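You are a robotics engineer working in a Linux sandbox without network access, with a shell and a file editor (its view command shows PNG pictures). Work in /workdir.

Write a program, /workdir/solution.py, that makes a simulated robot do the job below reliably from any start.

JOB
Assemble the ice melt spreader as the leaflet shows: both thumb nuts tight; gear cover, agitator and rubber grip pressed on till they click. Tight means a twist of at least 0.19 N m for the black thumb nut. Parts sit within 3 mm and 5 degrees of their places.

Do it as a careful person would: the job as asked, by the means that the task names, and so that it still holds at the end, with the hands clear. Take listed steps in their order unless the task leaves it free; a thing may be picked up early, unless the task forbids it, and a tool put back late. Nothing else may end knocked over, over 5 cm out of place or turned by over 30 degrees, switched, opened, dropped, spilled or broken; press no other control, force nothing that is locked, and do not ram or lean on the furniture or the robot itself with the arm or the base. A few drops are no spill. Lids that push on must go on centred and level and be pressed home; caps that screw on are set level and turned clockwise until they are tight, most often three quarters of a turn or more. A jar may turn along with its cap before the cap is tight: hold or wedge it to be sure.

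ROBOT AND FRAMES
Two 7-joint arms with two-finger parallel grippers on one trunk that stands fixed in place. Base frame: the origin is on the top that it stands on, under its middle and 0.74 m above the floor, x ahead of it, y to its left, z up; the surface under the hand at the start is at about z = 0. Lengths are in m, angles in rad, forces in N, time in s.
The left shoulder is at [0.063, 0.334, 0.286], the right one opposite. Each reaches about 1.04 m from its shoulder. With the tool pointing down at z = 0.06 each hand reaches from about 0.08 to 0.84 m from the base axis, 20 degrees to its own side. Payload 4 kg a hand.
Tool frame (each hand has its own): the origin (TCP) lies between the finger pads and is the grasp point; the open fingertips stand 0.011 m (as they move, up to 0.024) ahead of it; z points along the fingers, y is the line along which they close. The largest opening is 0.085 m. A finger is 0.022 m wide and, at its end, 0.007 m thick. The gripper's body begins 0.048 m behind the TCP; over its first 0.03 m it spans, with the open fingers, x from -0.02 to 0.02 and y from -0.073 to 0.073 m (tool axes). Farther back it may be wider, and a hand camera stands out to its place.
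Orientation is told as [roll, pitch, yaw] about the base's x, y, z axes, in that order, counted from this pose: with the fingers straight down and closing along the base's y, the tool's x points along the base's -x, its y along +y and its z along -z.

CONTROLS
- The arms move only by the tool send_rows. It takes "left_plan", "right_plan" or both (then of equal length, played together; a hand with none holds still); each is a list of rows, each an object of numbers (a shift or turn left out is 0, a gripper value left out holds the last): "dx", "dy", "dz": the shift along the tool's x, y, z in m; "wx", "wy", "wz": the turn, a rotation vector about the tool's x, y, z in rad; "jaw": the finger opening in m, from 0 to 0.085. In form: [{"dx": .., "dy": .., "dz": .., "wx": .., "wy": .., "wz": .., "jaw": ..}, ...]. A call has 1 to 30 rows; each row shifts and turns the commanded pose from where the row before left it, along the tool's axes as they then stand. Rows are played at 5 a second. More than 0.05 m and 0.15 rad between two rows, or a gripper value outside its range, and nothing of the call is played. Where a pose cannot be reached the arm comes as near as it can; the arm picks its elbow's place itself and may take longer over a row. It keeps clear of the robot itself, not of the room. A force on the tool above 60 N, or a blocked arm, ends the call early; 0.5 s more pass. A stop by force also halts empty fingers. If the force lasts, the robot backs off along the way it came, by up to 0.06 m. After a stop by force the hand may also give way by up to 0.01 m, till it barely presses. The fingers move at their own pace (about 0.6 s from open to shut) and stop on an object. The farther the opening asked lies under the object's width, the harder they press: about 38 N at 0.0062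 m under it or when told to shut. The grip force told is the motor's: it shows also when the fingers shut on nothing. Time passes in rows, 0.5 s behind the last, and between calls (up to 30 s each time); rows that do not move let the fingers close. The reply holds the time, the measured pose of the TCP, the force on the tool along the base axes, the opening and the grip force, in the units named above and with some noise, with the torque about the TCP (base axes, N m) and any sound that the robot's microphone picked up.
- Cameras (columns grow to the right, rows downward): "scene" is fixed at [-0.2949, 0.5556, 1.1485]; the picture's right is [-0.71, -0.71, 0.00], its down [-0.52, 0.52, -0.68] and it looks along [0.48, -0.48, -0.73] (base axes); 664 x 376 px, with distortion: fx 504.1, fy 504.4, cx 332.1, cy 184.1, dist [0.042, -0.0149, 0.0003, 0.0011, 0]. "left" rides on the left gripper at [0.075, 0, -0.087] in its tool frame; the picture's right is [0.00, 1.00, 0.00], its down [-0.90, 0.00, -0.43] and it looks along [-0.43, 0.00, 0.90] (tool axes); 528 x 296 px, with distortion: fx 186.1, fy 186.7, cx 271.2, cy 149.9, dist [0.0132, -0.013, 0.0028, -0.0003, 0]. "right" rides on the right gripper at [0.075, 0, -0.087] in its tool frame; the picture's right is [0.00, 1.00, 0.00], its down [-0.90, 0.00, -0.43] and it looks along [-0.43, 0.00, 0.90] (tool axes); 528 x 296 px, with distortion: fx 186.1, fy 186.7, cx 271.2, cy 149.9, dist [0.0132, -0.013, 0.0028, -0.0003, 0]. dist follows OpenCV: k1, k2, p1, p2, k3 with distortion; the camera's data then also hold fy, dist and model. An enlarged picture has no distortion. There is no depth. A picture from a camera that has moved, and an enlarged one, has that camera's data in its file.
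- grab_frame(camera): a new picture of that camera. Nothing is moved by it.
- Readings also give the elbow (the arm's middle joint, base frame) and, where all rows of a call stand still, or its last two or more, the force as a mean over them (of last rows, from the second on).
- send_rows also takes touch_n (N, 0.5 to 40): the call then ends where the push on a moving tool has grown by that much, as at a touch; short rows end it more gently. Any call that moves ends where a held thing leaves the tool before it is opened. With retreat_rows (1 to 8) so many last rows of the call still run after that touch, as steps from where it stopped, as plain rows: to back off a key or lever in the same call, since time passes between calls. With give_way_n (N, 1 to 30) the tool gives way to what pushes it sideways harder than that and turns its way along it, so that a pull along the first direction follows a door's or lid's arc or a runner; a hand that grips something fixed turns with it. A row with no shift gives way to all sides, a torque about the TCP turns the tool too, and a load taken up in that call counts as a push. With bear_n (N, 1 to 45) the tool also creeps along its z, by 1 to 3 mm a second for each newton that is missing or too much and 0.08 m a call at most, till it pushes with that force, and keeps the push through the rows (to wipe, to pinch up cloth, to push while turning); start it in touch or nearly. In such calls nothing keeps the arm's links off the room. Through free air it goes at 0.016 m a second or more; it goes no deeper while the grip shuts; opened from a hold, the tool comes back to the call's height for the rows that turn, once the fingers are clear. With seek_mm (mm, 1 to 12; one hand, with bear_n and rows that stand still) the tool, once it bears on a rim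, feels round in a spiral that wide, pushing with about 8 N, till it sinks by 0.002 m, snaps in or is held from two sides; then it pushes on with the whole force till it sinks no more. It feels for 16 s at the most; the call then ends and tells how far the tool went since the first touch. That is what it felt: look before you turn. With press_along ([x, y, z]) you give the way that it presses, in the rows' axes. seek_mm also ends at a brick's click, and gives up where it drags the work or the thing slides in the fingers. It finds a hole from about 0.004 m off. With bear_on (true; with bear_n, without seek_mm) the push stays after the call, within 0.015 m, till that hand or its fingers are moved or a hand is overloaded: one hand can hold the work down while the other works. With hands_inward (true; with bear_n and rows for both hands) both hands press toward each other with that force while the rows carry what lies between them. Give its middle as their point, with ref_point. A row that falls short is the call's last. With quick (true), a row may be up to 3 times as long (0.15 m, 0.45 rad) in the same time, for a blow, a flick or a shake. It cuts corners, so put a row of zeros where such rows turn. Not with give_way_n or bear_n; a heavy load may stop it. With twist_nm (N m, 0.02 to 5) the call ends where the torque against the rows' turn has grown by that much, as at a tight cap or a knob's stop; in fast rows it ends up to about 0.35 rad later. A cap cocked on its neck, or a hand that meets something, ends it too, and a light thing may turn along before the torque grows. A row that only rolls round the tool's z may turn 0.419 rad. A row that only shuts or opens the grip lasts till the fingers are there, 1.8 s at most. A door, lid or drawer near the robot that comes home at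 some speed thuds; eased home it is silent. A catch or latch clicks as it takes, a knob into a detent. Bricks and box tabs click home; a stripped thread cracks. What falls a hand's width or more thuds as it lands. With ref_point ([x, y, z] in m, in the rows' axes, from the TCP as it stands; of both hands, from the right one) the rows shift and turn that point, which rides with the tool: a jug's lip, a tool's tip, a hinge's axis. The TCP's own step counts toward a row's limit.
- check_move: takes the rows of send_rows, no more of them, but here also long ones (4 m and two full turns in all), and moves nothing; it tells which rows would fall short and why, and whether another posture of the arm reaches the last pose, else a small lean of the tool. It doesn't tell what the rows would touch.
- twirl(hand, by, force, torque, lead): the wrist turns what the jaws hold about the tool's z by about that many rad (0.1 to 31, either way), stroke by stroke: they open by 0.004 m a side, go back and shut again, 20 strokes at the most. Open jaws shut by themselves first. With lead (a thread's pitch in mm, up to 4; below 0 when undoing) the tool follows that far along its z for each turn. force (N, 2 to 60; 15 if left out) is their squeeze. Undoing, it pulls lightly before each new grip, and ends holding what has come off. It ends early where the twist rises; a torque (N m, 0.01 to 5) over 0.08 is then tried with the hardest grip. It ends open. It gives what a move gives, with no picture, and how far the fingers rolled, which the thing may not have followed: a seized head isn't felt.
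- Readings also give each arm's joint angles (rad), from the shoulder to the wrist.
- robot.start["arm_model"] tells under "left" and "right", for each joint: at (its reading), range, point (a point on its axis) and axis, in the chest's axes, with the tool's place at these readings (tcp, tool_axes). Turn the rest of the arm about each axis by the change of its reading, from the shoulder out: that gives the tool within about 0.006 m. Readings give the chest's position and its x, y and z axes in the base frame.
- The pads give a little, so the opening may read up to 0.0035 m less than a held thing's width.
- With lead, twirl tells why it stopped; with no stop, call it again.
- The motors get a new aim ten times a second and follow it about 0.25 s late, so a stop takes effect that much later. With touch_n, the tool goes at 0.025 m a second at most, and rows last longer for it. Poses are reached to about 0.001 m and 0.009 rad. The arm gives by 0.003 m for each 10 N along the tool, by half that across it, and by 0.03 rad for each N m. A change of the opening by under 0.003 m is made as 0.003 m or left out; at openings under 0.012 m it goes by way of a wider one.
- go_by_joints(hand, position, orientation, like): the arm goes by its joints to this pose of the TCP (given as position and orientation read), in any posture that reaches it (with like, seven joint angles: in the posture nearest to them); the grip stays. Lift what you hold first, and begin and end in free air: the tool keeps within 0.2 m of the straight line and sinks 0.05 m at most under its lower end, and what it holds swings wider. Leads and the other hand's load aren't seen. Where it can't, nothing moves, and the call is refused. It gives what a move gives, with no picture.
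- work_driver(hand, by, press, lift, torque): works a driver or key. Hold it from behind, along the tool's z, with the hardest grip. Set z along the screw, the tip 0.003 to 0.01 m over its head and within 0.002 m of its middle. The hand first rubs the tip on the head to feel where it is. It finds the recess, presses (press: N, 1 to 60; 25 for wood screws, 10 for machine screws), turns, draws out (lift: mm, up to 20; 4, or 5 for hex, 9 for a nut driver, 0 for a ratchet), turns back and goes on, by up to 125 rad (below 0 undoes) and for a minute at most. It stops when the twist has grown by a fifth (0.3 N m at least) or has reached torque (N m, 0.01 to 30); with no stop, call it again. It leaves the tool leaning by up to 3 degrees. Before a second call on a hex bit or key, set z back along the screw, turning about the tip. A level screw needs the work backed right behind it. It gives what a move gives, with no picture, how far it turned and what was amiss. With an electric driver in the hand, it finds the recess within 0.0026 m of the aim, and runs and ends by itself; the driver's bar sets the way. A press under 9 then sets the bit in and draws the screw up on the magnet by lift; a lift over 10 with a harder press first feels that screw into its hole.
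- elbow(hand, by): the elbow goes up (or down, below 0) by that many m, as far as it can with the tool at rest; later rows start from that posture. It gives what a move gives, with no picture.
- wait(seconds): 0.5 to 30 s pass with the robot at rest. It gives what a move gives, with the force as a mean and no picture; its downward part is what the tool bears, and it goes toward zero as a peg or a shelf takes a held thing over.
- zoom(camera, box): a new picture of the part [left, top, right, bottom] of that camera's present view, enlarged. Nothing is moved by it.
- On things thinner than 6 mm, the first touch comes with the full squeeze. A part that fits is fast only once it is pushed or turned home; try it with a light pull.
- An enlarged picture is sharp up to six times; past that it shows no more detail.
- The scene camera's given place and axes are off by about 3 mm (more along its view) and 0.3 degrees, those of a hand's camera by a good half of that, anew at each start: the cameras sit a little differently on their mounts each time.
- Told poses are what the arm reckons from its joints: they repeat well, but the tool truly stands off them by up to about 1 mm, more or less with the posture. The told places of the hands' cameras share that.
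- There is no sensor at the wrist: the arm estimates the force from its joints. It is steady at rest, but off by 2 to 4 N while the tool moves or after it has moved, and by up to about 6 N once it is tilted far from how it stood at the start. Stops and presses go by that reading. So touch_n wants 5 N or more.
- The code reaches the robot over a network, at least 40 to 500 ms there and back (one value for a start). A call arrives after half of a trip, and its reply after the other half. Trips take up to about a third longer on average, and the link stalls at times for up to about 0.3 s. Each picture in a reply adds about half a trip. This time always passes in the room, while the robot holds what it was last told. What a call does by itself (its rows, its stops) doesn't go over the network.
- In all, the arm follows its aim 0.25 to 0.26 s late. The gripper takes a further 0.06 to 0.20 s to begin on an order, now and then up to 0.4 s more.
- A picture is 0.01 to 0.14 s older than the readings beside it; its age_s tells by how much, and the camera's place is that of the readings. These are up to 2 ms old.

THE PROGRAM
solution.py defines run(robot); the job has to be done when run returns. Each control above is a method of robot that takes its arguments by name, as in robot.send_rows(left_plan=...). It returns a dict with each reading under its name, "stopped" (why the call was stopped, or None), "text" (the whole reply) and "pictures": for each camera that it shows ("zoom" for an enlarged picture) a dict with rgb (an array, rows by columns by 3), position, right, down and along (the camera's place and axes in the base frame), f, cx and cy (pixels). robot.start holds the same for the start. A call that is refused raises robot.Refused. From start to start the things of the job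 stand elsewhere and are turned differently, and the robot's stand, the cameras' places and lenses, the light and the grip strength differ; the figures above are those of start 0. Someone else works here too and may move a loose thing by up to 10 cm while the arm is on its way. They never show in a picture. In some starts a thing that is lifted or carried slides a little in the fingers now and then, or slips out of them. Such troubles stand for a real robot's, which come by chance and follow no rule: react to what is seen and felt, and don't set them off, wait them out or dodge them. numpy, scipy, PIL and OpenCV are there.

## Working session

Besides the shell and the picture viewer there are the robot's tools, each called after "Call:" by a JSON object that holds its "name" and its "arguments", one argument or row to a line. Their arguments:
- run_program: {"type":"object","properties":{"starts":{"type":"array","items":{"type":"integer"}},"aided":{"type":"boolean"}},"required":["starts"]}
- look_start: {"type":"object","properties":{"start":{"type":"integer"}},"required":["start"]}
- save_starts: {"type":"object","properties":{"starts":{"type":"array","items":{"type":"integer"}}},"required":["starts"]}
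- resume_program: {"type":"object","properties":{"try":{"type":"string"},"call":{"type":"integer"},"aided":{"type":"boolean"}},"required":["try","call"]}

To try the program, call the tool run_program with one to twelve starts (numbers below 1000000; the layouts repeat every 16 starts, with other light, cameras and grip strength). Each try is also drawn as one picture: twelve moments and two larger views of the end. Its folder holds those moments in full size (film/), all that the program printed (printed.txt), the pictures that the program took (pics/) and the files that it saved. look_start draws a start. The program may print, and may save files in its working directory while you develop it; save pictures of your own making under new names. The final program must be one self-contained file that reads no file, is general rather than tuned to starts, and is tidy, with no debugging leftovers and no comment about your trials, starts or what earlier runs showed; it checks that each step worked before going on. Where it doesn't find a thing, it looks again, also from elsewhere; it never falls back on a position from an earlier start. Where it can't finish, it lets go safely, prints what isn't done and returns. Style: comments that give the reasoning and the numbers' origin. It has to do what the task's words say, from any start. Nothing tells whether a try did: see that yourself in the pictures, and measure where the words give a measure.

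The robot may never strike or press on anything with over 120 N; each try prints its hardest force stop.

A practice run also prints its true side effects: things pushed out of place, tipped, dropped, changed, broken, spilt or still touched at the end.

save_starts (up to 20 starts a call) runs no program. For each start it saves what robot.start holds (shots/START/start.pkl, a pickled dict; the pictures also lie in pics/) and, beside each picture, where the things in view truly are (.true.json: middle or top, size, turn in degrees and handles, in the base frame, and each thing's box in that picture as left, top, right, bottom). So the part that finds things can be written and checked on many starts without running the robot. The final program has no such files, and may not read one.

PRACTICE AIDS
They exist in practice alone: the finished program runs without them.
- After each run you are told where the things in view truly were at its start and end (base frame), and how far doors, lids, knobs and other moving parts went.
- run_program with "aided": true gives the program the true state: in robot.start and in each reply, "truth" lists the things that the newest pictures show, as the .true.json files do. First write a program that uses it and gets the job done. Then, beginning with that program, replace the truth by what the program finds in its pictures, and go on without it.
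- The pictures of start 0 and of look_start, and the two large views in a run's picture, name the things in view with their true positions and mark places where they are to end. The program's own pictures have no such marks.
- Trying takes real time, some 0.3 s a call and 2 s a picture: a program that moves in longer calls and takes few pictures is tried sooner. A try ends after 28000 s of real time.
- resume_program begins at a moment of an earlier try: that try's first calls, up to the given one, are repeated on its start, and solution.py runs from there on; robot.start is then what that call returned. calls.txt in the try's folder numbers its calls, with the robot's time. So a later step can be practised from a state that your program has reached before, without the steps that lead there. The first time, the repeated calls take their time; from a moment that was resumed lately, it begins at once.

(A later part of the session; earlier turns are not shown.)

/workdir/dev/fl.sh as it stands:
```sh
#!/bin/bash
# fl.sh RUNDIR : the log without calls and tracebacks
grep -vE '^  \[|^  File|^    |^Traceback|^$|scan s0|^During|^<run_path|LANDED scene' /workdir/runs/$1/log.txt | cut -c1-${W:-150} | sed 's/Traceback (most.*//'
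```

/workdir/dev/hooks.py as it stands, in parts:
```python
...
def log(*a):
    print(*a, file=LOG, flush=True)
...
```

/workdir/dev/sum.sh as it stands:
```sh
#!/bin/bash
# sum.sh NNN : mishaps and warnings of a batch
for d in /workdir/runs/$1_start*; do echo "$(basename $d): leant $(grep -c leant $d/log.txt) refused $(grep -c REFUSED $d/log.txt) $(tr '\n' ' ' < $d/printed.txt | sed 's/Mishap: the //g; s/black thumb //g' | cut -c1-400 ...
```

Call:
{"name": "run_program", "arguments": {
  "starts": [372,373,374,375,376,377,378,379,380,381,382,383]
}}

```text
start 372: the program ran to its end; ended at 1642 s after 749 calls; force stops 0; side effects: none; picture: runs/088_start372/film.png
truly, at the start (base frame, m): spreader body middle [0.238, -0.208, 0.061], turned -72.0 degrees; gear spindle middle [0.33, -0.027, 0.064], turned -62.0 degrees; gear crank middle [0.302, -0.45, 0.025], turned -95.0 degrees; spinner disc middle [0.184, 0.219, 0.011], turned -11.0 degrees; hopper deck middle [0.561, 0.274, 0.009], turned 30.0 degrees; flow disc middle [0.428, -0.103, 0.01], turned 106.0 degrees; hopper middle [0.551, -0.564, 0.04], turned -131.0 degrees; lump sieve middle [0.073, -0.501, 0.012], turned -97.0 degrees; gear cover middle [0.16, 0.045, 0.018], turned 141.0 degrees; black thumb nut middle [0.287, 0.097, 0.008], turned 122.0 degrees; black thumb nut middle [0.196, -0.06, 0.008], turned -76.0 degrees; rubber grip middle [0.179, -0.372, 0.015], turned -7.0 degrees; spreader leaflet middle [0.618, -0.143, 0.133], turned -86.0 degrees; spindle holder middle [0.33, -0.027, 0.008], turned -62.0 degrees; crank rest middle [0.46, -0.297, 0.027], turned -90.0 degrees
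truly, at the end (base frame, m): spreader body middle [0.24, -0.206, 0.061], turned -77.0 degrees; gear spindle middle [0.245, -0.231, 0.084], turned 102.0 degrees; gear crank middle [0.259, -0.29, 0.038], turned -77.0 degrees; spinner disc middle [0.245, -0.232, 0.097], turned 13.0 degrees; hopper deck middle [0.245, -0.232, 0.118], turned -77.0 degrees; flow disc middle [0.245, -0.232, 0.123], turned 103.0 degrees; hopper middle [0.246, -0.232, 0.154], turned 108.0 degrees; lump sieve middle [0.246, -0.232, 0.184], turned 13.0 degrees; gear cover middle [0.247, -0.238, 0.068], turned -77.0 degrees; black thumb nut middle [0.195, -0.189, 0.121], turned 107.0 degrees; black thumb nut middle [0.296, -0.273, 0.121], turned -161.0 degrees; agitator middle [0.245, -0.231, 0.142], turned -77.0 degrees; rubber grip middle [0.223, -0.13, 0.073], turned 30.0 degrees; crank rest middle [0.46, -0.297, 0.027], turned -90.0 degrees; spindle holder middle [0.33, -0.027, 0.008], turned -62.0 degrees; spreader leaflet middle [0.618, -0.143, 0.133], turned -86.0 degrees
The spreader is assembled.

start 373: the program ran to its end; ended at 1573 s after 715 calls; force stops 0; side effects: none; picture: runs/088_start373/film.png
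truly, at the start (base frame, m): spreader body middle [0.435, -0.201, 0.061], turned -7.0 degrees; gear spindle middle [0.418, -0.022, 0.064], turned -97.0 degrees; gear crank middle [0.28, -0.361, 0.025], turned 149.0 degrees; spinner disc middle [0.144, 0.155, 0.011], turned 155.0 degrees; hopper deck middle [0.544, 0.219, 0.009], turned 157.0 degrees; flow disc middle [0.531, 0.076, 0.01], turned -96.0 degrees; hopper middle [0.532, -0.491, 0.04], turned -143.0 degrees; lump sieve middle [0.22, -0.561, 0.012], turned 21.0 degrees; gear cover middle [0.228, -0.222, 0.018], turned -151.0 degrees; black thumb nut middle [0.306, -0.067, 0.008], turned 127.0 degrees; black thumb nut middle [0.384, -0.354, 0.008], turned -28.0 degrees; agitator middle [0.399, -0.522, 0.009], turned -8.0 degrees; rubber grip middle [0.133, -0.103, 0.015], turned 7.0 degrees; crank rest middle [0.51, -0.347, 0.027], turned -90.0 degrees; spindle holder middle [0.418, -0.022, 0.008], turned -97.0 degrees; spreader leaflet middle [0.682, -0.164, 0.133], turned -90.0 degrees
truly, at the end (base frame, m): spreader body middle [0.435, -0.198, 0.061], turned -38.0 degrees; gear spindle middle [0.455, -0.214, 0.084], turned 81.0 degrees; gear crank middle [0.502, -0.251, 0.038], turned -38.0 degrees; spinner disc middle [0.456, -0.214, 0.097], turned -39.0 degrees; hopper deck middle [0.456, -0.214, 0.118], turned 142.0 degrees; flow disc middle [0.456, -0.215, 0.123], turned 142.0 degrees; hopper middle [0.456, -0.215, 0.154], turned -59.0 degrees; lump sieve middle [0.456, -0.215, 0.184], turned 22.0 degrees; gear cover middle [0.461, -0.218, 0.068], turned -37.0 degrees; black thumb nut middle [0.39, -0.214, 0.121], turned -171.0 degrees; black thumb nut middle [0.521, -0.214, 0.121], turned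 33.0 degrees; agitator middle [0.455, -0.214, 0.142], turned -37.0 degrees; rubber grip middle [0.373, -0.151, 0.073], turned -173.0 degrees; spreader leaflet middle [0.682, -0.164, 0.133], turned -90.0 degrees; crank rest middle [0.51, -0.347, 0.027], turned -90.0 degrees; spindle holder middle [0.418, -0.022, 0.008], turned -97.0 degrees
Mishap: the gear cover has not clicked.
The spreader is assembled.

start 374: the program ran to its end; ended at 1638 s after 802 calls; force stops 0; side effects: none; picture: runs/088_start374/film.png
truly, at the start (base frame, m): spreader body middle [0.341, 0.303, 0.061], turned -4.0 degrees; gear spindle middle [0.477, 0.43, 0.064], turned -100.0 degrees; gear crank middle [0.593, -0.037, 0.025], turned 82.0 degrees; spinner disc middle [0.301, 0.458, 0.011], turned 40.0 degrees; hopper deck middle [0.479, 0.574, 0.009], turned -114.0 degrees; flow disc middle [0.178, 0.39, 0.01], turned -130.0 degrees; hopper middle [0.559, -0.173, 0.04], turned -86.0 degrees; lump sieve middle [0.145, 0.028, 0.012], turned 26.0 degrees; gear cover middle [0.131, 0.547, 0.018], turned -100.0 degrees; black thumb nut middle [0.354, 0.102, 0.008], turned -63.0 degrees; black thumb nut middle [0.439, 0.16, 0.008], turned -57.0 degrees; agitator middle [0.283, 0.164, 0.009], turned 55.0 degrees; rubber grip middle [0.41, -0.008, 0.015], turned 111.0 degrees; spindle holder middle [0.477, 0.43, 0.008], turned -100.0 degrees; crank rest middle [0.51, 0.053, 0.027], turned -90.0 degrees; spreader leaflet middle [0.661, 0.266, 0.133], turned -88.0 degrees
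truly, at the end (base frame, m): spreader body middle [0.338, 0.301, 0.061], turned -2.0 degrees; gear spindle middle [0.364, 0.3, 0.084], turned -121.0 degrees; gear crank middle [0.424, 0.299, 0.038], turned -2.0 degrees; spinner disc middle [0.364, 0.301, 0.097], turned -2.0 degrees; hopper deck middle [0.363, 0.3, 0.118], turned 178.0 degrees; flow disc middle [0.364, 0.301, 0.123], turned 178.0 degrees; hopper middle [0.364, 0.3, 0.154], turned 139.0 degrees; lump sieve middle [0.364, 0.299, 0.184], turned 87.0 degrees; gear cover middle [0.371, 0.3, 0.068], turned -2.0 degrees; black thumb nut middle [0.31, 0.262, 0.121], turned -78.0 degrees; black thumb nut middle [0.417, 0.338, 0.121], turned -86.0 degrees; agitator middle [0.364, 0.3, 0.142], turned -2.0 degrees; rubber grip middle [0.26, 0.303, 0.073], turned -141.0 degrees; spindle holder middle [0.477, 0.43, 0.008], turned -100.0 degrees; spreader leaflet middle [0.661, 0.266, 0.133], turned -88.0 degrees; crank rest middle [0.51, 0.053, 0.027], turned -90.0 degrees
Mishap: the right arm finds no free way.
Mishap: the right arm finds no free way.
The spreader is assembled.

start 375: the program ran to its end; ended at 1842 s after 736 calls; force stops 0; side effects: none; picture: runs/088_start375/film.png
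truly, at the start (base frame, m): spreader body middle [0.368, -0.236, 0.061], turned 46.0 degrees; gear spindle middle [0.31, 0.03, 0.064], turned -46.0 degrees; gear crank middle [0.481, -0.384, 0.025], turned 32.0 degrees; spinner disc middle [0.071, 0.079, 0.011], turned 46.0 degrees; hopper deck middle [0.16, 0.234, 0.009], turned 84.0 degrees; flow disc middle [0.214, 0.003, 0.01], turned -92.0 degrees; hopper middle [0.701, -0.313, 0.04], turned -144.0 degrees; lump sieve middle [0.419, -0.518, 0.012], turned -164.0 degrees; gear cover middle [0.128, -0.053, 0.018], turned 142.0 degrees; black thumb nut middle [0.428, -0.305, 0.008], turned 22.0 degrees; black thumb nut middle [0.167, -0.287, 0.008], turned -32.0 degrees; agitator middle [0.347, -0.056, 0.009], turned 58.0 degrees; rubber grip middle [0.235, -0.207, 0.015], turned 100.0 degrees; spreader leaflet middle [0.507, 0.081, 0.133], turned -50.0 degrees; crank rest middle [0.535, -0.168, 0.027], turned -45.0 degrees; spindle holder middle [0.31, 0.03, 0.008], turned -46.0 degrees
truly, at the end (base frame, m): spreader body middle [0.366, -0.235, 0.061], turned 48.0 degrees; gear spindle middle [0.383, -0.216, 0.084], turned 18.0 degrees; gear crank middle [0.424, -0.171, 0.038], turned 48.0 degrees; spinner disc middle [0.383, -0.216, 0.097], turned -43.0 degrees; hopper deck middle [0.383, -0.215, 0.118], turned -132.0 degrees; flow disc middle [0.383, -0.215, 0.123], turned -132.0 degrees; hopper middle [0.383, -0.216, 0.154], turned 57.0 degrees; lump sieve middle [0.384, -0.216, 0.184], turned -132.0 degrees; gear cover middle [0.388, -0.211, 0.068], turned 48.0 degrees; black thumb nut middle [0.378, -0.281, 0.121], turned -28.0 degrees; black thumb nut middle [0.388, -0.15, 0.121], turned 173.0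 degrees; agitator middle [0.383, -0.216, 0.142], turned 49.0 degrees; rubber grip middle [0.313, -0.293, 0.073], turned -88.0 degrees; crank rest middle [0.535, -0.168, 0.027], turned -45.0 degrees; spindle holder middle [0.31, 0.03, 0.008], turned -46.0 degrees; spreader leaflet middle [0.507, 0.081, 0.133], turned -50.0 degrees
Mishap: the flow disc is turned.
The spreader is assembled.

start 376: the program ran to its end; ended at 1906 s after 775 calls; force stops 0; side effects: none; picture: runs/088_start376/film.png
truly, at the start (base frame, m): spreader body middle [0.4, -0.126, 0.061], turned 60.0 degrees; gear spindle middle [0.259, 0.079, 0.064], turned -11.0 degrees; gear crank middle [0.652, -0.151, 0.038], turned -42.0 degrees; spinner disc middle [0.214, -0.038, 0.011], turned 120.0 degrees; hopper deck middle [0.228, 0.262, 0.009], turned -122.0 degrees; flow disc middle [0.189, -0.16, 0.01], turned -36.0 degrees; hopper middle [0.53, -0.308, 0.04], turned 169.0 degrees; lump sieve middle [0.237, -0.413, 0.012], turned 33.0 degrees; gear cover middle [0.211, -0.259, 0.018], turned -144.0 degrees; black thumb nut middle [0.169, 0.046, 0.008], turned 26.0 degrees; black thumb nut middle [0.347, 0.039, 0.008], turned -102.0 degrees; agitator middle [0.477, -0.429, 0.009], turned -39.0 degrees; rubber grip middle [0.793, -0.18, 0.015], turned -105.0 degrees; spreader leaflet middle [0.53, 0.138, 0.133], turned -45.0 degrees; spindle holder middle [0.259, 0.079, 0.008], turned -11.0 degrees; crank rest middle [0.642, -0.142, 0.027], turned -42.0 degrees
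truly, at the end (base frame, m): spreader body middle [0.399, -0.124, 0.061], turned 61.0 degrees; gear spindle middle [0.412, -0.102, 0.084], turned -29.0 degrees; gear crank middle [0.442, -0.049, 0.038], turned 61.0 degrees; spinner disc middle [0.412, -0.102, 0.097], turned 60.0 degrees; hopper deck middle [0.412, -0.102, 0.118], turned 61.0 degrees; flow disc middle [0.413, -0.102, 0.123], turned -119.0 degrees; hopper middle [0.412, -0.102, 0.154], turned -145.0 degrees; lump sieve middle [0.413, -0.102, 0.184], turned 61.0 degrees; gear cover middle [0.415, -0.096, 0.068], turned 61.0 degrees; black thumb nut middle [0.402, -0.037, 0.121], turned 110.0 degrees; black thumb nut middle [0.422, -0.167, 0.121], turned -139.0 degrees; agitator middle [0.412, -0.102, 0.142], turned 60.0 degrees; rubber grip middle [0.361, -0.193, 0.073], turned -62.0 degrees; spreader leaflet middle [0.53, 0.138, 0.133], turned -45.0 degrees; crank rest middle [0.642, -0.142, 0.027], turned -42.0 degrees; spindle holder middle [0.259, 0.079, 0.008], turned -11.0 degrees
Mishap: the spinner disc is turned.
Mishap: the hopper deck is not where it was.
Mishap: the flow disc is turned.
Mishap: the flow disc is turned.
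The spreader is assembled.

start 377: the program ran to its end; ended at 1928 s after 865 calls; force stops 0; side effects: none; picture: runs/088_start377/film.png
truly, at the start (base frame, m): spreader body middle [0.353, -0.068, 0.061], turned 4.0 degrees; gear spindle middle [0.465, 0.05, 0.064], turned -124.0 degrees; gear crank middle [0.324, -0.373, 0.025], turned -153.0 degrees; spinner disc middle [0.235, 0.106, 0.011], turned -106.0 degrees; hopper deck middle [0.535, 0.25, 0.009], turned -144.0 degrees; flow disc middle [0.369, 0.186, 0.01], turned 39.0 degrees; hopper middle [0.542, -0.5, 0.04], turned -125.0 degrees; lump sieve middle [0.192, -0.513, 0.012], turned -13.0 degrees; gear cover middle [0.177, -0.13, 0.018], turned 79.0 degrees; black thumb nut middle [0.527, -0.076, 0.008], turned 162.0 degrees; black thumb nut middle [0.485, -0.17, 0.008], turned 38.0 degrees; agitator middle [0.459, -0.241, 0.009], turned -176.0 degrees; rubber grip middle [0.284, -0.17, 0.015], turned 2.0 degrees; crank rest middle [0.51, -0.297, 0.027], turned -90.0 degrees; spindle holder middle [0.465, 0.05, 0.008], turned -124.0 degrees; spreader leaflet middle [0.674, -0.1, 0.133], turned -90.0 degrees
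truly, at the end (base frame, m): spreader body middle [0.352, -0.067, 0.061], turned 3.0 degrees; spinner disc middle [0.378, -0.065, 0.097], turned 3.0 degrees; hopper deck middle [0.378, -0.065, 0.118], turned 3.0 degrees; flow disc middle [0.378, -0.065, 0.123], turned -177.0 degrees; hopper middle [0.379, -0.065, 0.154], turned 66.0 degrees; lump sieve middle [0.379, -0.065, 0.184], turned 3.0 degrees; gear cover middle [0.385, -0.065, 0.068], turned 3.0 degrees; black thumb nut middle [0.328, -0.108, 0.121], turned 113.0 degrees; black thumb nut middle [0.428, -0.023, 0.121], turned 115.0 degrees; agitator middle [0.378, -0.066, 0.142], turned -177.0 degrees; rubber grip middle [0.274, -0.07, 0.073], turned -177.0 degrees; spindle holder middle [0.465, 0.05, 0.008], turned -124.0 degrees; spreader leaflet middle [0.674, -0.1, 0.133], turned -90.0 degrees; crank rest middle [0.51, -0.297, 0.027], turned -90.0 degrees
Mishap: the spinner disc is not where it was.
Mishap: the hopper has slipped out.
Mishap: the hopper has slipped out.
Mishap: the lump sieve is turned.
The spreader is assembled.

start 378: the program ran to its end; ended at 1504 s after 739 calls; force stops 0; side effects: none; picture: runs/088_start378/film.png
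truly, at the start (base frame, m): spreader body middle [0.4, -0.168, 0.061], turned -109.0 degrees; gear spindle middle [0.503, 0.039, 0.064], turned -86.0 degrees; gear crank middle [0.199, -0.24, 0.025], turned 175.0 degrees; spinner disc middle [0.221, 0.18, 0.011], turned 71.0 degrees; hopper deck middle [0.406, 0.196, 0.009], turned 63.0 degrees; flow disc middle [0.229, -0.009, 0.01], turned 118.0 degrees; hopper middle [0.634, -0.573, 0.04], turned 59.0 degrees; lump sieve middle [0.36, -0.553, 0.012], turned 31.0 degrees; gear cover middle [0.402, 0.003, 0.018], turned 26.0 degrees; black thumb nut middle [0.374, -0.342, 0.008], turned -139.0 degrees; black thumb nut middle [0.181, -0.164, 0.008], turned 174.0 degrees; agitator middle [0.241, -0.37, 0.009], turned 122.0 degrees; rubber grip middle [0.475, -0.227, 0.015], turned 14.0 degrees; spreader leaflet middle [0.663, -0.104, 0.133], turned -90.0 degrees; spindle holder middle [0.503, 0.039, 0.008], turned -86.0 degrees; crank rest middle [0.51, -0.347, 0.027], turned -90.0 degrees
truly, at the end (base frame, m): spreader body middle [0.398, -0.168, 0.061], turned -111.0 degrees; gear spindle middle [0.389, -0.192, 0.084], turned 99.0 degrees; gear crank middle [0.367, -0.247, 0.038], turned -111.0 degrees; spinner disc middle [0.389, -0.192, 0.097], turned -111.0 degrees; hopper deck middle [0.389, -0.192, 0.118], turned -111.0 degrees; flow disc middle [0.389, -0.192, 0.123], turned 68.0 degrees; hopper middle [0.389, -0.192, 0.154], turned -72.0 degrees; lump sieve middle [0.39, -0.192, 0.184], turned 98.0 degrees; gear cover middle [0.386, -0.199, 0.068], turned -111.0 degrees; black thumb nut middle [0.407, -0.255, 0.121], turned -66.0 degrees; agitator middle [0.389, -0.192, 0.142], turned 68.0 degrees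; crank rest middle [0.51, -0.347, 0.027], turned -90.0 degrees; spreader leaflet middle [0.663, -0.104, 0.133], turned -90.0 degrees; spindle holder middle [0.503, 0.039, 0.008], turned -86.0 degrees
The spreader is assembled.

start 379: the program ran to its end; ended at 1606 s after 684 calls; force stops 0; side effects: none; picture: runs/088_start379/film.png
truly, at the start (base frame, m): spreader body middle [0.44, 0.129, 0.061], turned 118.0 degrees; gear spindle middle [0.499, 0.389, 0.064], turned -72.0 degrees; gear crank middle [0.458, -0.052, 0.038], turned -69.0 degrees; spinner disc middle [0.206, 0.519, 0.011], turned 6.0 degrees; hopper deck middle [0.575, 0.587, 0.009], turned -111.0 degrees; flow disc middle [0.261, 0.406, 0.01], turned 63.0 degrees; hopper middle [0.461, -0.27, 0.04], turned -90.0 degrees; lump sieve middle [0.24, 0.022, 0.012], turned 89.0 degrees; gear cover middle [0.227, 0.278, 0.018], turned 73.0 degrees; black thumb nut middle [0.307, 0.169, 0.008], turned -27.0 degrees; black thumb nut middle [0.377, -0.017, 0.008], turned 126.0 degrees; agitator middle [0.33, -0.186, 0.009], turned -79.0 degrees; rubber grip middle [0.209, 0.161, 0.015], turned 164.0 degrees; crank rest middle [0.453, -0.04, 0.027], turned -69.0 degrees; spindle holder middle [0.499, 0.389, 0.008], turned -72.0 degrees; spreader leaflet middle [0.667, 0.135, 0.133], turned -89.0 degrees
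truly, at the end (base frame, m): spreader body middle [0.437, 0.127, 0.061], turned 115.0 degrees; gear spindle middle [0.426, 0.15, 0.084], turned -125.0 degrees; gear crank middle [0.4, 0.205, 0.038], turned 115.0 degrees; spinner disc middle [0.426, 0.15, 0.097], turned -64.0 degrees; hopper deck middle [0.425, 0.15, 0.118], turned -65.0 degrees; flow disc middle [0.426, 0.15, 0.123], turned 117.0 degrees; hopper middle [0.425, 0.15, 0.154], turned 145.0 degrees; lump sieve middle [0.425, 0.15, 0.184], turned 115.0 degrees; gear cover middle [0.423, 0.157, 0.068], turned 115.0 degrees; black thumb nut middle [0.484, 0.12, 0.121], turned -63.0 degrees; black thumb nut middle [0.368, 0.181, 0.121], turned 112.0 degrees; agitator middle [0.426, 0.15, 0.142], turned 115.0 degrees; rubber grip middle [0.47, 0.056, 0.073], turned -88.0 degrees; spreader leaflet middle [0.667, 0.135, 0.133], turned -89.0 degrees; crank rest middle [0.453, -0.04, 0.027], turned -69.0 degrees; spindle holder middle [0.499, 0.389, 0.008], turned -72.0 degrees
The spreader is assembled.

start 380: the program ran to its end; ended at 1712 s after 749 calls; force stops 0; side effects: none; picture: runs/088_start380/film.png
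truly, at the start (base frame, m): spreader body middle [0.262, -0.124, 0.061], turned 66.0 degrees; gear spindle middle [0.166, 0.037, 0.064], turned -53.0 degrees; gear crank middle [0.296, -0.457, 0.025], turned -139.0 degrees; spinner disc middle [0.061, 0.172, 0.011], turned 125.0 degrees; hopper deck middle [0.237, 0.298, 0.009], turned -156.0 degrees; flow disc middle [0.407, -0.193, 0.01], turned -153.0 degrees; hopper middle [0.695, -0.384, 0.04], turned -156.0 degrees; lump sieve middle [0.525, -0.469, 0.012], turned -64.0 degrees; gear cover middle [0.098, -0.09, 0.018], turned 134.0 degrees; black thumb nut middle [0.171, -0.347, 0.008], turned -178.0 degrees; black thumb nut middle [0.404, -0.039, 0.008], turned 116.0 degrees; agitator middle [0.283, -0.282, 0.009], turned -91.0 degrees; rubber grip middle [0.461, -0.349, 0.015], turned -118.0 degrees; spreader leaflet middle [0.523, 0.06, 0.133], turned -44.0 degrees; crank rest middle [0.535, -0.168, 0.027], turned -45.0 degrees
truly, at the end (base frame, m): spreader body middle [0.262, -0.124, 0.061], turned 65.0 degrees; gear spindle middle [0.273, -0.101, 0.084], turned 124.0 degrees; gear crank middle [0.298, -0.047, 0.038], turned 65.0 degrees; spinner disc middle [0.273, -0.101, 0.097], turned -114.0 degrees; hopper deck middle [0.273, -0.101, 0.118], turned 65.0 degrees; flow disc middle [0.273, -0.101, 0.123], turned -114.0 degrees; hopper middle [0.274, -0.101, 0.154], turned 75.0 degrees; lump sieve middle [0.274, -0.101, 0.184], turned -145.0 degrees; gear cover middle [0.276, -0.094, 0.068], turned 65.0 degrees; black thumb nut middle [0.259, -0.037, 0.121], turned 89.0 degrees; black thumb nut middle [0.288, -0.165, 0.121], turned 22.0 degrees; agitator middle [0.273, -0.101, 0.142], turned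 -115.0 degrees; rubber grip middle [0.23, -0.195, 0.073], turned -53.0 degrees; spindle holder middle [0.166, 0.037, 0.008], turned -53.0 degrees; spreader leaflet middle [0.523, 0.06, 0.133], turned -44.0 degrees; crank rest middle [0.535, -0.168, 0.027], turned -45.0 degrees
Mishap: the lump sieve is not where it was.
The spreader is assembled.

start 381: the program ran to its end; ended at 2171 s after 1037 calls; force stops 0; side effects: none; picture: runs/088_start381/film.png
truly, at the start (base frame, m): spreader body middle [0.265, -0.3, 0.061], turned 3.0 degrees; gear spindle middle [0.543, -0.023, 0.064], turned -121.0 degrees; gear crank middle [0.189, -0.394, 0.025], turned 179.0 degrees; spinner disc middle [0.254, 0.085, 0.011], turned 139.0 degrees; hopper deck middle [0.409, 0.108, 0.009], turned 175.0 degrees; flow disc middle [0.371, -0.019, 0.01], turned -125.0 degrees; hopper middle [0.576, -0.663, 0.04], turned -145.0 degrees; lump sieve middle [0.28, -0.572, 0.012], turned -119.0 degrees; gear cover middle [0.35, -0.119, 0.018], turned 40.0 degrees; black thumb nut middle [0.21, -0.035, 0.008], turned -33.0 degrees; black thumb nut middle [0.444, -0.147, 0.008], turned 119.0 degrees; agitator middle [0.492, -0.208, 0.009], turned 102.0 degrees; rubber grip middle [0.423, -0.482, 0.015], turned -84.0 degrees; crank rest middle [0.51, -0.447, 0.027], turned -90.0 degrees; spindle holder middle [0.543, -0.023, 0.008], turned -121.0 degrees; spreader leaflet middle [0.671, -0.313, 0.133], turned -86.0 degrees
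truly, at the end (base frame, m): spreader body middle [0.267, -0.298, 0.061], turned 1.0 degrees; gear spindle middle [0.293, -0.298, 0.084], turned -144.0 degrees; gear crank middle [0.352, -0.296, 0.038], turned 2.0 degrees; spinner disc middle [0.293, -0.298, 0.097], turned 12.0 degrees; hopper deck middle [0.293, -0.298, 0.118], turned 1.0 degrees; flow disc middle [0.293, -0.298, 0.123], turned -179.0 degrees; hopper middle [0.293, -0.297, 0.154], turned 63.0 degrees; lump sieve middle [0.293, -0.297, 0.184], turned -58.0 degrees; gear cover middle [0.3, -0.297, 0.068], turned 1.0 degrees; black thumb nut middle [0.242, -0.339, 0.121], turned -142.0 degrees; black thumb nut middle [0.344, -0.256, 0.121], turned 56.0 degrees; agitator middle [0.293, -0.298, 0.142], turned -179.0 degrees; rubber grip middle [0.189, -0.3, 0.073], turned 92.0 degrees; crank rest middle [0.51, -0.447, 0.027], turned -90.0 degrees; spreader leaflet middle [0.671, -0.313, 0.133], turned -86.0 degrees
Mishap: the gear cover is not where it was.
Mishap: the rubber grip does not go on.
Mishap: the rubber grip does not go on.
Mishap: the rubber grip has not clicked.
Mishap: the left arm finds no free way.
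Mishap: the left arm finds no free way.
Mishap: the left arm finds no free way.
The spreader is assembled.

start 382: the program ran to its end; ended at 1484 s after 726 calls; force stops 0; side effects: none; picture: runs/088_start382/film.png
truly, at the start (base frame, m): spreader body middle [0.299, -0.155, 0.061], turned -34.0 degrees; gear spindle middle [0.307, 0.055, 0.064], turned -69.0 degrees; gear crank middle [0.382, -0.559, 0.025], turned -141.0 degrees; spinner disc middle [0.166, -0.048, 0.011], turned -131.0 degrees; hopper deck middle [0.096, 0.133, 0.009], turned -179.0 degrees; flow disc middle [0.509, -0.168, 0.01], turned 179.0 degrees; hopper middle [0.726, -0.342, 0.04], turned -35.0 degrees; lump sieve middle [0.537, -0.507, 0.012], turned -112.0 degrees; gear cover middle [0.08, -0.132, 0.018], turned 59.0 degrees; black thumb nut middle [0.286, -0.338, 0.008], turned -28.0 degrees; black thumb nut middle [0.321, -0.419, 0.008], turned -126.0 degrees; agitator middle [0.443, -0.13, 0.009], turned 110.0 degrees; rubber grip middle [0.385, -0.393, 0.015], turned -53.0 degrees; spreader leaflet middle [0.555, 0.029, 0.133], turned -45.0 degrees; spindle holder middle [0.307, 0.055, 0.008], turned -69.0 degrees; crank rest middle [0.606, -0.238, 0.027], turned -45.0 degrees
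truly, at the end (base frame, m): spreader body middle [0.301, -0.155, 0.061], turned -32.0 degrees; gear spindle middle [0.323, -0.169, 0.084], turned 88.0 degrees; gear crank middle [0.374, -0.201, 0.038], turned -32.0 degrees; spinner disc middle [0.323, -0.169, 0.097], turned 56.0 degrees; hopper deck middle [0.323, -0.168, 0.118], turned -32.0 degrees; flow disc middle [0.323, -0.169, 0.123], turned 147.0 degrees; hopper middle [0.323, -0.168, 0.154], turned 168.0 degrees; lump sieve middle [0.323, -0.168, 0.184], turned 178.0 degrees; gear cover middle [0.329, -0.173, 0.068], turned -32.0 degrees; black thumb nut middle [0.257, -0.175, 0.121], turned -151.0 degrees; agitator middle [0.323, -0.169, 0.142], turned 148.0 degrees; rubber grip middle [0.235, -0.114, 0.073], turned 119.0 degrees; spindle holder middle [0.307, 0.055, 0.008], turned -69.0 degrees; spreader leaflet middle [0.555, 0.029, 0.133], turned -45.0 degrees; crank rest middle [0.606, -0.238, 0.027], turned -45.0 degrees
Mishap: the lump sieve is not where it was.
The spreader is assembled.

start 383: the program ran to its end; ended at 1538 s after 748 calls; force stops 0; side effects: none; picture: runs/088_start383/film.png
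truly, at the start (base frame, m): spreader body middle [0.169, 0.162, 0.061], turned 121.0 degrees; gear spindle middle [0.404, 0.359, 0.064], turned -91.0 degrees; gear crank middle [0.274, -0.107, 0.025], turned 106.0 degrees; spinner disc middle [0.202, 0.586, 0.011], turned 117.0 degrees; hopper deck middle [0.471, 0.49, 0.009], turned -84.0 degrees; flow disc middle [0.368, 0.214, 0.01], turned -112.0 degrees; hopper middle [0.343, -0.313, 0.04], turned -72.0 degrees; lump sieve middle [0.062, -0.153, 0.012], turned -90.0 degrees; gear cover middle [0.177, 0.338, 0.018], turned 88.0 degrees; black thumb nut middle [0.224, 0.008, 0.008], turned -38.0 degrees; black thumb nut middle [0.204, 0.443, 0.008], turned 111.0 degrees; agitator middle [0.301, 0.109, 0.009], turned 124.0 degrees; rubber grip middle [0.31, -0.013, 0.015], turned 0.0 degrees; crank rest middle [0.41, -0.047, 0.027], turned -90.0 degrees; spreader leaflet middle [0.572, 0.15, 0.133], turned -92.0 degrees; spindle holder middle [0.404, 0.359, 0.008], turned -91.0 degrees
truly, at the end (base frame, m): spreader body middle [0.167, 0.162, 0.061], turned 171.0 degrees; gear spindle middle [0.141, 0.165, 0.084], turned -29.0 degrees; gear crank middle [0.082, 0.175, 0.038], turned 171.0 degrees; spinner disc middle [0.141, 0.166, 0.097], turned -7.0 degrees; hopper deck middle [0.141, 0.166, 0.118], turned 171.0 degrees; flow disc middle [0.141, 0.166, 0.123], turned -8.0 degrees; hopper middle [0.141, 0.165, 0.154], turned -171.0 degrees; lump sieve middle [0.141, 0.165, 0.184], turned -39.0 degrees; gear cover middle [0.134, 0.167, 0.068], turned 171.0 degrees; black thumb nut middle [0.083, 0.135, 0.121], turned -166.0 degrees; black thumb nut middle [0.199, 0.197, 0.121], turned -33.0 degrees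; agitator middle [0.141, 0.165, 0.142], turned 170.0 degrees; rubber grip middle [0.244, 0.149, 0.073], turned 9.0 degrees; spindle holder middle [0.404, 0.359, 0.008], turned -91.0 degrees; crank rest middle [0.41, -0.047, 0.027], turned -90.0 degrees
Mishap: the agitator is turned.
The spreader is assembled.
```

```bash
cd /workdir; dev/sum.sh 088 | cut -c1-200 | head -60; W=150 dev/fl.sh 088_start381 | sed -n '/== spinner/,$p' | grep -v "^n[0-9]* \(body\|hold\|gripped\)" | cut -c1-140 | head -150
```

```text
088_start372: leant 0 refused 0 The spreader is assembled. 
088_start373: leant 0 refused 0 gear cover has not clicked. The spreader is assembled. 
088_start374: leant 0 refused 24 right arm finds no free way. right arm finds no free way. The spreader is assembled. 
088_start375: leant 0 refused 0 flow disc is turned. The spreader is assembled. 
088_start376: leant 0 refused 0 spinner disc is turned. hopper deck is not where it was. flow disc is turned. flow disc is turned. The spreader is assembled. 
088_start377: leant 0 refused 0 spinner disc is not where it was. hopper has slipped out. hopper has slipped out. lump sieve is turned. The spreader is assembled. 
088_start378: leant 0 refused 0 The spreader is assembled. 
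088_start379: leant 0 refused 0 The spreader is assembled. 
088_start380: leant 0 refused 0 lump sieve is not where it was. The spreader is assembled. 
088_start381: leant 0 refused 25 gear cover is not where it was. rubber grip does not go on. rubber grip does not go on. rubber grip has not clicked. left arm finds no free way. left arm finds no free
088_start382: leant 0 refused 0 lump sieve is not where it was. The spreader is assembled. 
088_start383: leant 0 refused 0 agitator is turned. The spreader is assembled. 
== spinner disc: left, tilt 0 cost 1.0
n72 spinner disc s0.97 d 0.1 0.2 -0.5 r -0.1 -0.1 -0.1
n73 spinner disc s0.98 d -0.1 -0.1 -0.5 r -0.1 0.0 -0.0
n74 spinner disc s0.96 d -0.1 -0.0 -0.3 r -0.1 0.1 -0.0
width 19.2 of 20.0
n78 spindle s0.85 d 0.0 0.1 0.2 r -0.0 0.0 0.0
n80 spindle s0.85 d 0.1 0.1 0.1 r -0.0 0.0 -0.0
  56 free h 50.8 off -0.1 0.1 rot 0.2 -0.2 -0.1
seat h -0.2 off 0.9 -0.2 rot 0.2 -0.2 -0.1
n82 check s0.98 d 0.5 -0.5 0.5 r -0.0 -0.3 -1.0
checked 0.6 -0.5 0.5 rot -0.0 -0.3 -1.0
== hopper deck: left, tilt 0 cost 0.5
n83 hopper deck s0.95 d 0.5 0.1 0.4 r -0.1 -0.0 0.1
n84 hopper deck s0.93 d 0.0 0.0 -0.3 r -0.2 -0.0 -0.0
n85 hopper deck s0.92 d 0.0 0.0 -0.3 r -0.1 0.1 0.1
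width 57.6 of 57.0
n89 spindle s0.85 d -0.0 -0.0 0.1 r 0.0 -0.0 -0.0
n91 spindle s0.85 d 0.1 -0.1 0.1 r 0.1 0.0 -0.0
  32 free h 27.0 off 0.2 -0.3 rot -0.1 -0.5 -0.1
  12 free h 7.6 off 0.1 0.7 rot -0.1 -0.4 -0.2
seat h -0.1 off 0.0 -0.4 rot -0.1 -0.4 -0.0
n93 check s0.96 d 0.4 -0.5 -0.3 r 0.3 -0.3 -0.2
checked 0.4 -0.5 -0.3 rot 0.3 -0.3 -0.2
== black thumb nut: left, tilt 0 cost 1.9
n94 black thumb nut s0.86 d -0.3 -0.1 0.1 r -0.1 0.1 0.0
n95 black thumb nut s0.82 d -0.2 0.1 -0.3 r 0.0 0.1 -0.1
n96 black thumb nut s0.85 d -0.4 -0.1 -0.5 r 0.1 0.0 -0.3
width 25.3 of 25.0
  8 free h 5.9 off -0.7 -0.6 rot -0.2 0.1 0.1
n102 check s0.80 d 0.5 -0.3 5.3 r -2.0 -0.3 -12.1
twirled None h 5.3 q 1.32 1.13 0.08 0.47 -0.07 1.54 -1.22
n104 check s0.85 d 0.4 0.3 2.3 r 0.6 0.3 0.0
twirled None h 2.3 q 1.32 1.13 0.07 0.48 -0.06 1.53 -1.23
n106 check s0.85 d 1.5 -0.1 1.6 r -1.7 -0.1 0.0
twirled the twist at the wrist rose to the torqu h 1.6 q 1.32 1.13 0.06 0.49 -0.05 1.52 -1.23
grip 31 idle 0.05 twists 0.19 0.15 0.20 0.30 0.47 Fz 3
n108 check s0.91 d 0.1 0.9 0.7 r 3.2 0.5 0.0
checked 0.1 0.9 0.7 rot 3.2 0.6 0.0
== black thumb nut: left, tilt 0 cost 1.4
n109 black thumb nut s0.84 d -0.5 -0.3 0.1 r 0.1 0.0 0.1
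n110 black thumb nut s0.80 d 0.0 0.0 0.2 r 0.1 0.0 0.1
n111 black thumb nut s0.81 d -0.2 0.3 -0.4 r 0.1 -0.0 0.0
width 25.6 of 25.0
  8 touch h 7.2 off 0.5 0.2 rot 0.0 -0.1 0.2
n117 check s0.88 d 1.3 0.4 6.1 r -1.3 -0.5 -12.0
twirled None h 6.1 q 1.15 0.97 0.11 0.82 -0.11 1.36 -1.25
n119 check s0.88 d 2.2 0.8 4.1 r 0.2 -0.9 0.0
twirled None h 4.1 q 1.16 0.96 0.10 0.85 -0.09 1.33 -1.25
n121 check s0.90 d 1.0 0.6 1.2 r 0.0 0.7 0.0
twirled the twist at the wrist rose to the torqu h 1.2 q 1.16 0.96 0.10 0.84 -0.09 1.33 -1.26
grip 31 idle 0.03 twists 0.11 0.07 0.25 0.27 0.40 Fz 4
n123 check s0.82 d -0.2 -0.1 0.4 r -1.7 1.2 0.0
checked -0.2 -0.1 0.4 rot -1.7 1.2 0.1
== flow disc: left, tilt 0 cost 1.1
n124 flow disc s1.00 d -0.0 -0.3 0.7 r 0.0 0.0 -0.0
n125 flow disc s0.95 d -0.0 -0.0 -0.1 r -0.1 -0.1 -0.1
n126 flow disc s0.98 d -0.1 0.3 -0.6 r -0.3 -0.1 -0.0
width 16.3 of 16.6
n130 spindle s0.86 d -0.0 -0.1 -0.0 r 0.1 0.0 0.0
n132 spindle s0.87 d -0.1 -0.2 -0.0 r 0.1 -0.0 0.0
  28 free h 23.8 off -0.7 0.5 rot -0.0 -0.2 0.2
seat h -0.3 off -0.2 -1.1 rot -0.3 -0.2 0.2
n134 check s0.97 d 0.2 -0.2 -1.8 r 1.0 -0.3 -0.0
checked 0.2 -0.2 -1.8 rot 1.0 -0.3 -0.0
== agitator: left, tilt 0 cost 0.9
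n135 agitator s0.94 d -0.3 -0.2 0.5 r 0.0 0.0 -0.0
n136 agitator s0.94 d -0.1 -0.2 0.3 r 0.0 -0.0 -0.0
n137 agitator s0.92 d 0.4 -0.2 -0.8 r -0.0 -0.1 -0.1
width 16.3 of 16.8
n141 spindle s0.88 d -0.1 -0.4 0.1 r 0.2 -0.1 -0.0
n143 spindle s0.79 d -0.2 -0.6 0.3 r 0.3 -0.1 -0.0
  9 free h 4.0 off 0.4 0.4 rot 0.0 0.2 -0.2
seat h 1.2 off 0.3 -0.8 rot 0.0 0.2 -0.2
pressed 20 False h 1.0 off 0.9 -1.6 rot -0.2 -0.2 -0.2
pressed 33 True h -0.3 off 0.6 -1.7 rot -0.7 -0.1 -0.2
n145 check s1.00 d 0.4 -0.4 -0.7 r -1.7 0.4 -0.4
checked 0.4 -0.4 -0.7 rot -1.7 0.4 -0.4
== rubber grip: right, tilt 24 cost 2.9
n146 rubber grip s0.78 d -1.3 0.0 0.3 r -0.4 -0.0 0.3
  flip lead 0.04 422 -481 14 yaw -84
n147 rubber grip s0.88 d -0.1 -0.1 -0.1 r -0.3 -0.0 -0.0
n148 rubber grip s0.92 d -0.1 -0.0 0.2 r -0.1 -0.0 -0.1
width 25.0 of 28.0
  83 touch h 81.4 off 0.3 -1.8 rot -0.5 -0.1 -0.1
  seen h 81.1 off 0.5 -3.2 rot -2.2 -0.7 -1.0
  83 touch h 83.4 off 0.3 0.5 rot 0.3 0.2 -0.1
  83 touch h 83.5 off 0.4 0.2 rot -0.1 -0.1 -0.1
  83 touch h 83.6 off 0.7 2.1 rot -0.1 -0.1 0.1
  seen h 83.6 off 0.9 1.1 rot 0.1 0.0 0.4
  83 touch h 83.8 off -1.2 0.2 rot 0.1 -0.0 0.4
  83 touch h 83.6 off 0.9 -0.4 rot 0.1 0.0 -0.2
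  83 touch h 83.6 off -0.6 1.7 rot -0.1 -0.1 -0.1
  seen h 83.7 off -0.4 1.5 rot -0.8 -0.5 -0.3
  83 touch h 81.6 off 0.2 -2.8 rot -0.3 -0.3 0.3
  83 touch h 83.8 off 1.4 0.4 rot 0.0 -0.0 -0.2
  83 touch h 83.8 off -1.6 1.2 rot 0.0 -0.0 0.3
  seen h 83.7 off -1.6 1.0 rot 0.5 0.1 1.2
  83 touch h 83.6 off 0.8 -0.8 rot 0.1 0.2 -0.1
MISHAP the rubber grip does not go on 
  83 touch h 81.2 off 0.1 -1.6 rot -0.3 -0.0 0.1
  seen h 81.3 off 0.1 -2.3 rot -2.4 -0.4 -0.3
  83 touch h 83.6 off 0.5 0.1 rot 0.1 0.2 -0.2
  83 touch h 81.3 off -0.1 -2.0 rot -0.0 -0.3 0.2
  83 touch h 83.9 off 0.2 1.2 rot 0.2 -0.0 0.2
  seen h 83.4 off 0.6 -0.1 rot 0.1 -0.3 0.5
  83 touch h 83.1 off -0.8 -0.2 rot -0.0 -0.0 -0.1
  83 touch h 83.2 off 1.2 -1.0 rot -0.0 -0.0 -0.1
  83 touch h 83.1 off -0.5 1.7 rot -0.3 -0.0 -0.1
  seen h 83.9 off -1.1 2.3 rot 0.1 0.5 -0.4
  83 touch h 83.7 off -1.2 -0.6 rot 0.4 0.2 -0.1
  83 touch h 83.7 off 1.7 0.7 rot -0.0 -0.1 0.0
  83 touch h 84.0 off -1.7 1.6 rot -0.2 0.2 0.1
  seen h 83.7 off -1.7 1.3 rot -0.2 0.2 -0.2
  83 free h 80.6 off 0.3 -3.6 rot -0.6 -0.1 -0.3
MISHAP the rubber grip does not go on 
== rubber grip: left, tilt 38 cost 3.3
n173 rubber grip s0.95 d -2.6 -2.6 0.8 r -0.1 -0.1 0.1
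  flip lead 0.08 397 -2 15 yaw -45
n174 rubber grip s0.94 d -0.0 0.2 0.5 r -0.1 -0.1 0.0
n175 rubber grip s0.96 d -0.2 0.3 -0.1 r 0.2 0.2 -0.0
width 25.0 of 28.0
  83 touch h 81.5 off 0.7 -0.5 rot -0.5 -0.2 0.1
  seen h 81.1 off 0.8 -1.4 rot -2.1 0.2 1.6
  83 free h 81.2 off 0.1 -0.7 rot 0.1 0.2 -0.2
  83 free h 81.2 off 0.2 -0.9 rot 0.1 0.1 -0.2
  83 free h 81.2 off 0.2 -0.6 rot 0.0 0.3 -0.4
  seen h 80.9 off 0.8 -1.3 rot -1.0 -1.0 -0.6
  83 free h 81.0 off 0.3 -0.4 rot 0.3 -0.2 0.1
  83 free h 80.4 off 0.9 -1.5 rot 0.1 0.1 -0.2
seat h 66.9 off 0.4 -0.3 rot 0.4 0.1 -0.1
pressed 20 False h 64.8 off -0.2 -0.7 rot 0.3 0.1 -0.3
pressed 33 False h -6.5 off 0.5 -1.2 rot 0.5 0.1 -0.3
pressed 40 False h -6.4 off 0.6 -1.0 rot 0.6 0.1 -0.2
n185 check s0.96 d -0.7 3.0 1.6 r 1.3 0.7 -0.1
checked -0.8 3.0 1.6 rot 1.2 0.7 -0.1
MISHAP the rubber grip has not clicked 
== rubber grip: left, tilt 54 cost 2.8
REFUSED 1.49 0.07 -0.12 2.04 1.00 0.48 1.82 -> 1.60 0.62 0.00 2.00 2.14 0.56 0.55 : it found no way there; nothing moved
REFUSED 1.53 0.35 -0.09 2.02 1.57 0.53 1.18 -> 1.60 0.62 0.00 2.00 2.14 0.56 0.55 : it found no way there; nothing moved
REFUSED 1.58 0.49 -0.03 2.01 1.85 0.54 0.86 -> 1.60 0.62 0.00 2.00 2.14 0.56 0.55 : it found no way there; nothing moved
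REFUSED 0.75 -0.11 -0.05 1.84 1.06 1.20 0.27 -> 1.60 0.62 0.00 2.00 2.14 0.56 0.55 : it found no way there; nothing moved
REFUSED 1.15 0.26 -0.06 1.92 1.60 0.89 0.41 -> 1.60 0.62 0.00 2.00 2.14 0.56 0.55 : it found no way there; nothing moved
REFUSED 1.35 0.44 -0.06 1.96 1.86 0.74 0.50 -> 1.60 0.62 0.00 2.00 2.14 0.56 0.55 : it found no way there; nothing moved
REFUSED 1.35 0.44 -0.06 1.96 1.86 0.74 0.50 -> 1.60 0.62 0.00 2.00 2.14 0.56 0.55 : it found no way there; nothing moved
REFUSED 1.45 0.53 -0.07 1.98 1.99 0.66 0.54 -> 1.60 0.62 0.00 2.00 2.14 0.56 0.55 : it found no way there; nothing moved
REFUSED 1.54 0.58 -0.02 1.99 2.06 0.61 0.55 -> 1.60 0.62 0.00 2.00 2.14 0.56 0.55 : it found no way there; nothing moved
STUCK start 34.5 goal -2.8 spots 9 1.54 0.58 -0.02 1.99 2.06 0.61 0.55 | 1.60 0.62 0.00 2.00 2.14 0.56 0.55 | 1.53 -0.85 0.01 1.70 -0.01 1.8
MISHAP the left arm finds no free way 
== rubber grip: left, tilt 54 cost 3.6
REFUSED 1.61 0.12 -0.04 2.18 1.59 0.59 1.02 -> 1.60 0.62 0.00 2.00 2.14 0.56 0.55 : it found no way there; nothing moved
```

```bash
cd /workdir && python3 - <<'EOF'
import glob,re
for f in sorted(glob.glob('runs/088_start*/log.txt')):
    L=open(f).read().split('\n')
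    for i,l in enumerate(L):
        if l.startswith('stand'): print(f[9:17],l)
        if l.startswith('grip ') and 'idle' in l:
            q=[x for x in L[:i] if x.startswith('twirled')][-1].split(' q ')[1].split()
            nb=[x for x in L[i:] if re.match(r'n\d+ body',x)][0].split()
            print(f[9:17], 'q4',q[3],l,'turn',nb[-1])
EOF
```

```text
start372 q4 1.42 grip 36 idle 0.05 twists 0.12 0.15 0.22 0.27 0.11 0.08 0.19 0.33 Fz 3 turn -0.9
start372 q4 1.40 grip 36 idle 0.01 twists 0.02 0.32 0.48 Fz 3 turn -1.1
start372 q4 0.87 grip 36 idle 0.03 twists 0.25 0.35 0.25 Fz 5 turn -0.2
start373 stand 1.1223233436547106 ('right', '-3.8 -10.6', -24.999999999999996)
start373 q4 0.90 grip 41 idle 0.01 twists 0.02 0.11 0.23 0.16 0.28 0.48 Fz 4 turn -0.6
start373 q4 1.64 grip 41 idle -0.26 twists 0.09 0.05 0.19 0.32 0.49 Fz 4 turn -4.8
start374 q4 0.89 grip 31 idle 0.04 twists 0.05 0.19 0.25 0.33 Fz 4 turn -0.7
start374 q4 2.02 grip 31 idle -0.10 twists 0.07 0.29 0.16 0.09 0.10 0.15 0.27 0.39 Fz 7 turn -0.1
start375 q4 2.13 grip 34 idle -0.11 twists 0.09 -0.05 0.09 0.31 0.26 0.30 Fz 4 turn -1.0
start375 q4 1.23 grip 34 idle -0.01 twists 0.11 0.13 0.23 0.16 0.34 Fz 3 turn 0.4
start376 q4 1.91 grip 38 idle -0.18 twists 0.11 0.22 0.30 0.28 Fz 4 turn -0.2
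start376 q4 1.73 grip 38 idle -0.08 twists 0.09 0.32 0.27 0.32 Fz 5 turn -0.1
start377 q4 1.52 grip 37 idle 0.05 twists 0.07 0.17 0.13 0.32 0.36 Fz 2 turn -0.3
start377 q4 1.64 grip 36 idle 0.06 twists 0.16 0.23 0.29 0.34 Fz 6 turn -0.0
start378 q4 1.36 grip 38 idle -0.09 twists 0.07 0.17 0.36 0.36 Fz 5 turn -0.2
start378 q4 0.64 grip 39 idle -0.12 twists 0.19 0.30 0.33 Fz 3 turn -0.2
start379 q4 0.99 grip 44 idle 0.02 twists 0.18 0.13 0.19 0.16 0.27 0.44 Fz 4 turn -0.9
start379 q4 1.16 grip 44 idle -0.02 twists 0.04 0.19 0.25 0.48 Fz 3 turn -1.3
start380 q4 1.39 grip 37 idle -0.08 twists 0.15 0.33 0.26 Fz 8 turn -0.7
start380 q4 1.85 grip 37 idle -0.09 twists 0.15 0.23 0.24 0.31 Fz 5 turn 0.1
start381 q4 0.49 grip 31 idle 0.05 twists 0.19 0.15 0.20 0.30 0.47 Fz 3 turn -0.1
start381 q4 0.84 grip 31 idle 0.03 twists 0.11 0.07 0.25 0.27 0.40 Fz 4 turn -0.5
start382 q4 1.41 grip 37 idle -0.14 twists 0.21 0.23 0.30 Fz 5 turn -0.3
start382 q4 1.18 grip 37 idle -0.10 twists 0.10 0.21 0.18 0.14 0.36 Fz 4 turn -0.2
start383 stand 1.1280509675429935 ('right', '-12.2 -18.3', 49.99999999999999)
start383 q4 1.37 grip 28 idle 0.04 twists 0.12 0.37 0.29 Fz 4 turn -0.3
start383 q4 1.68 grip 29 idle 0.06 twists 0.13 0.19 0.24 0.32 Fz 6 turn 0.2
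```

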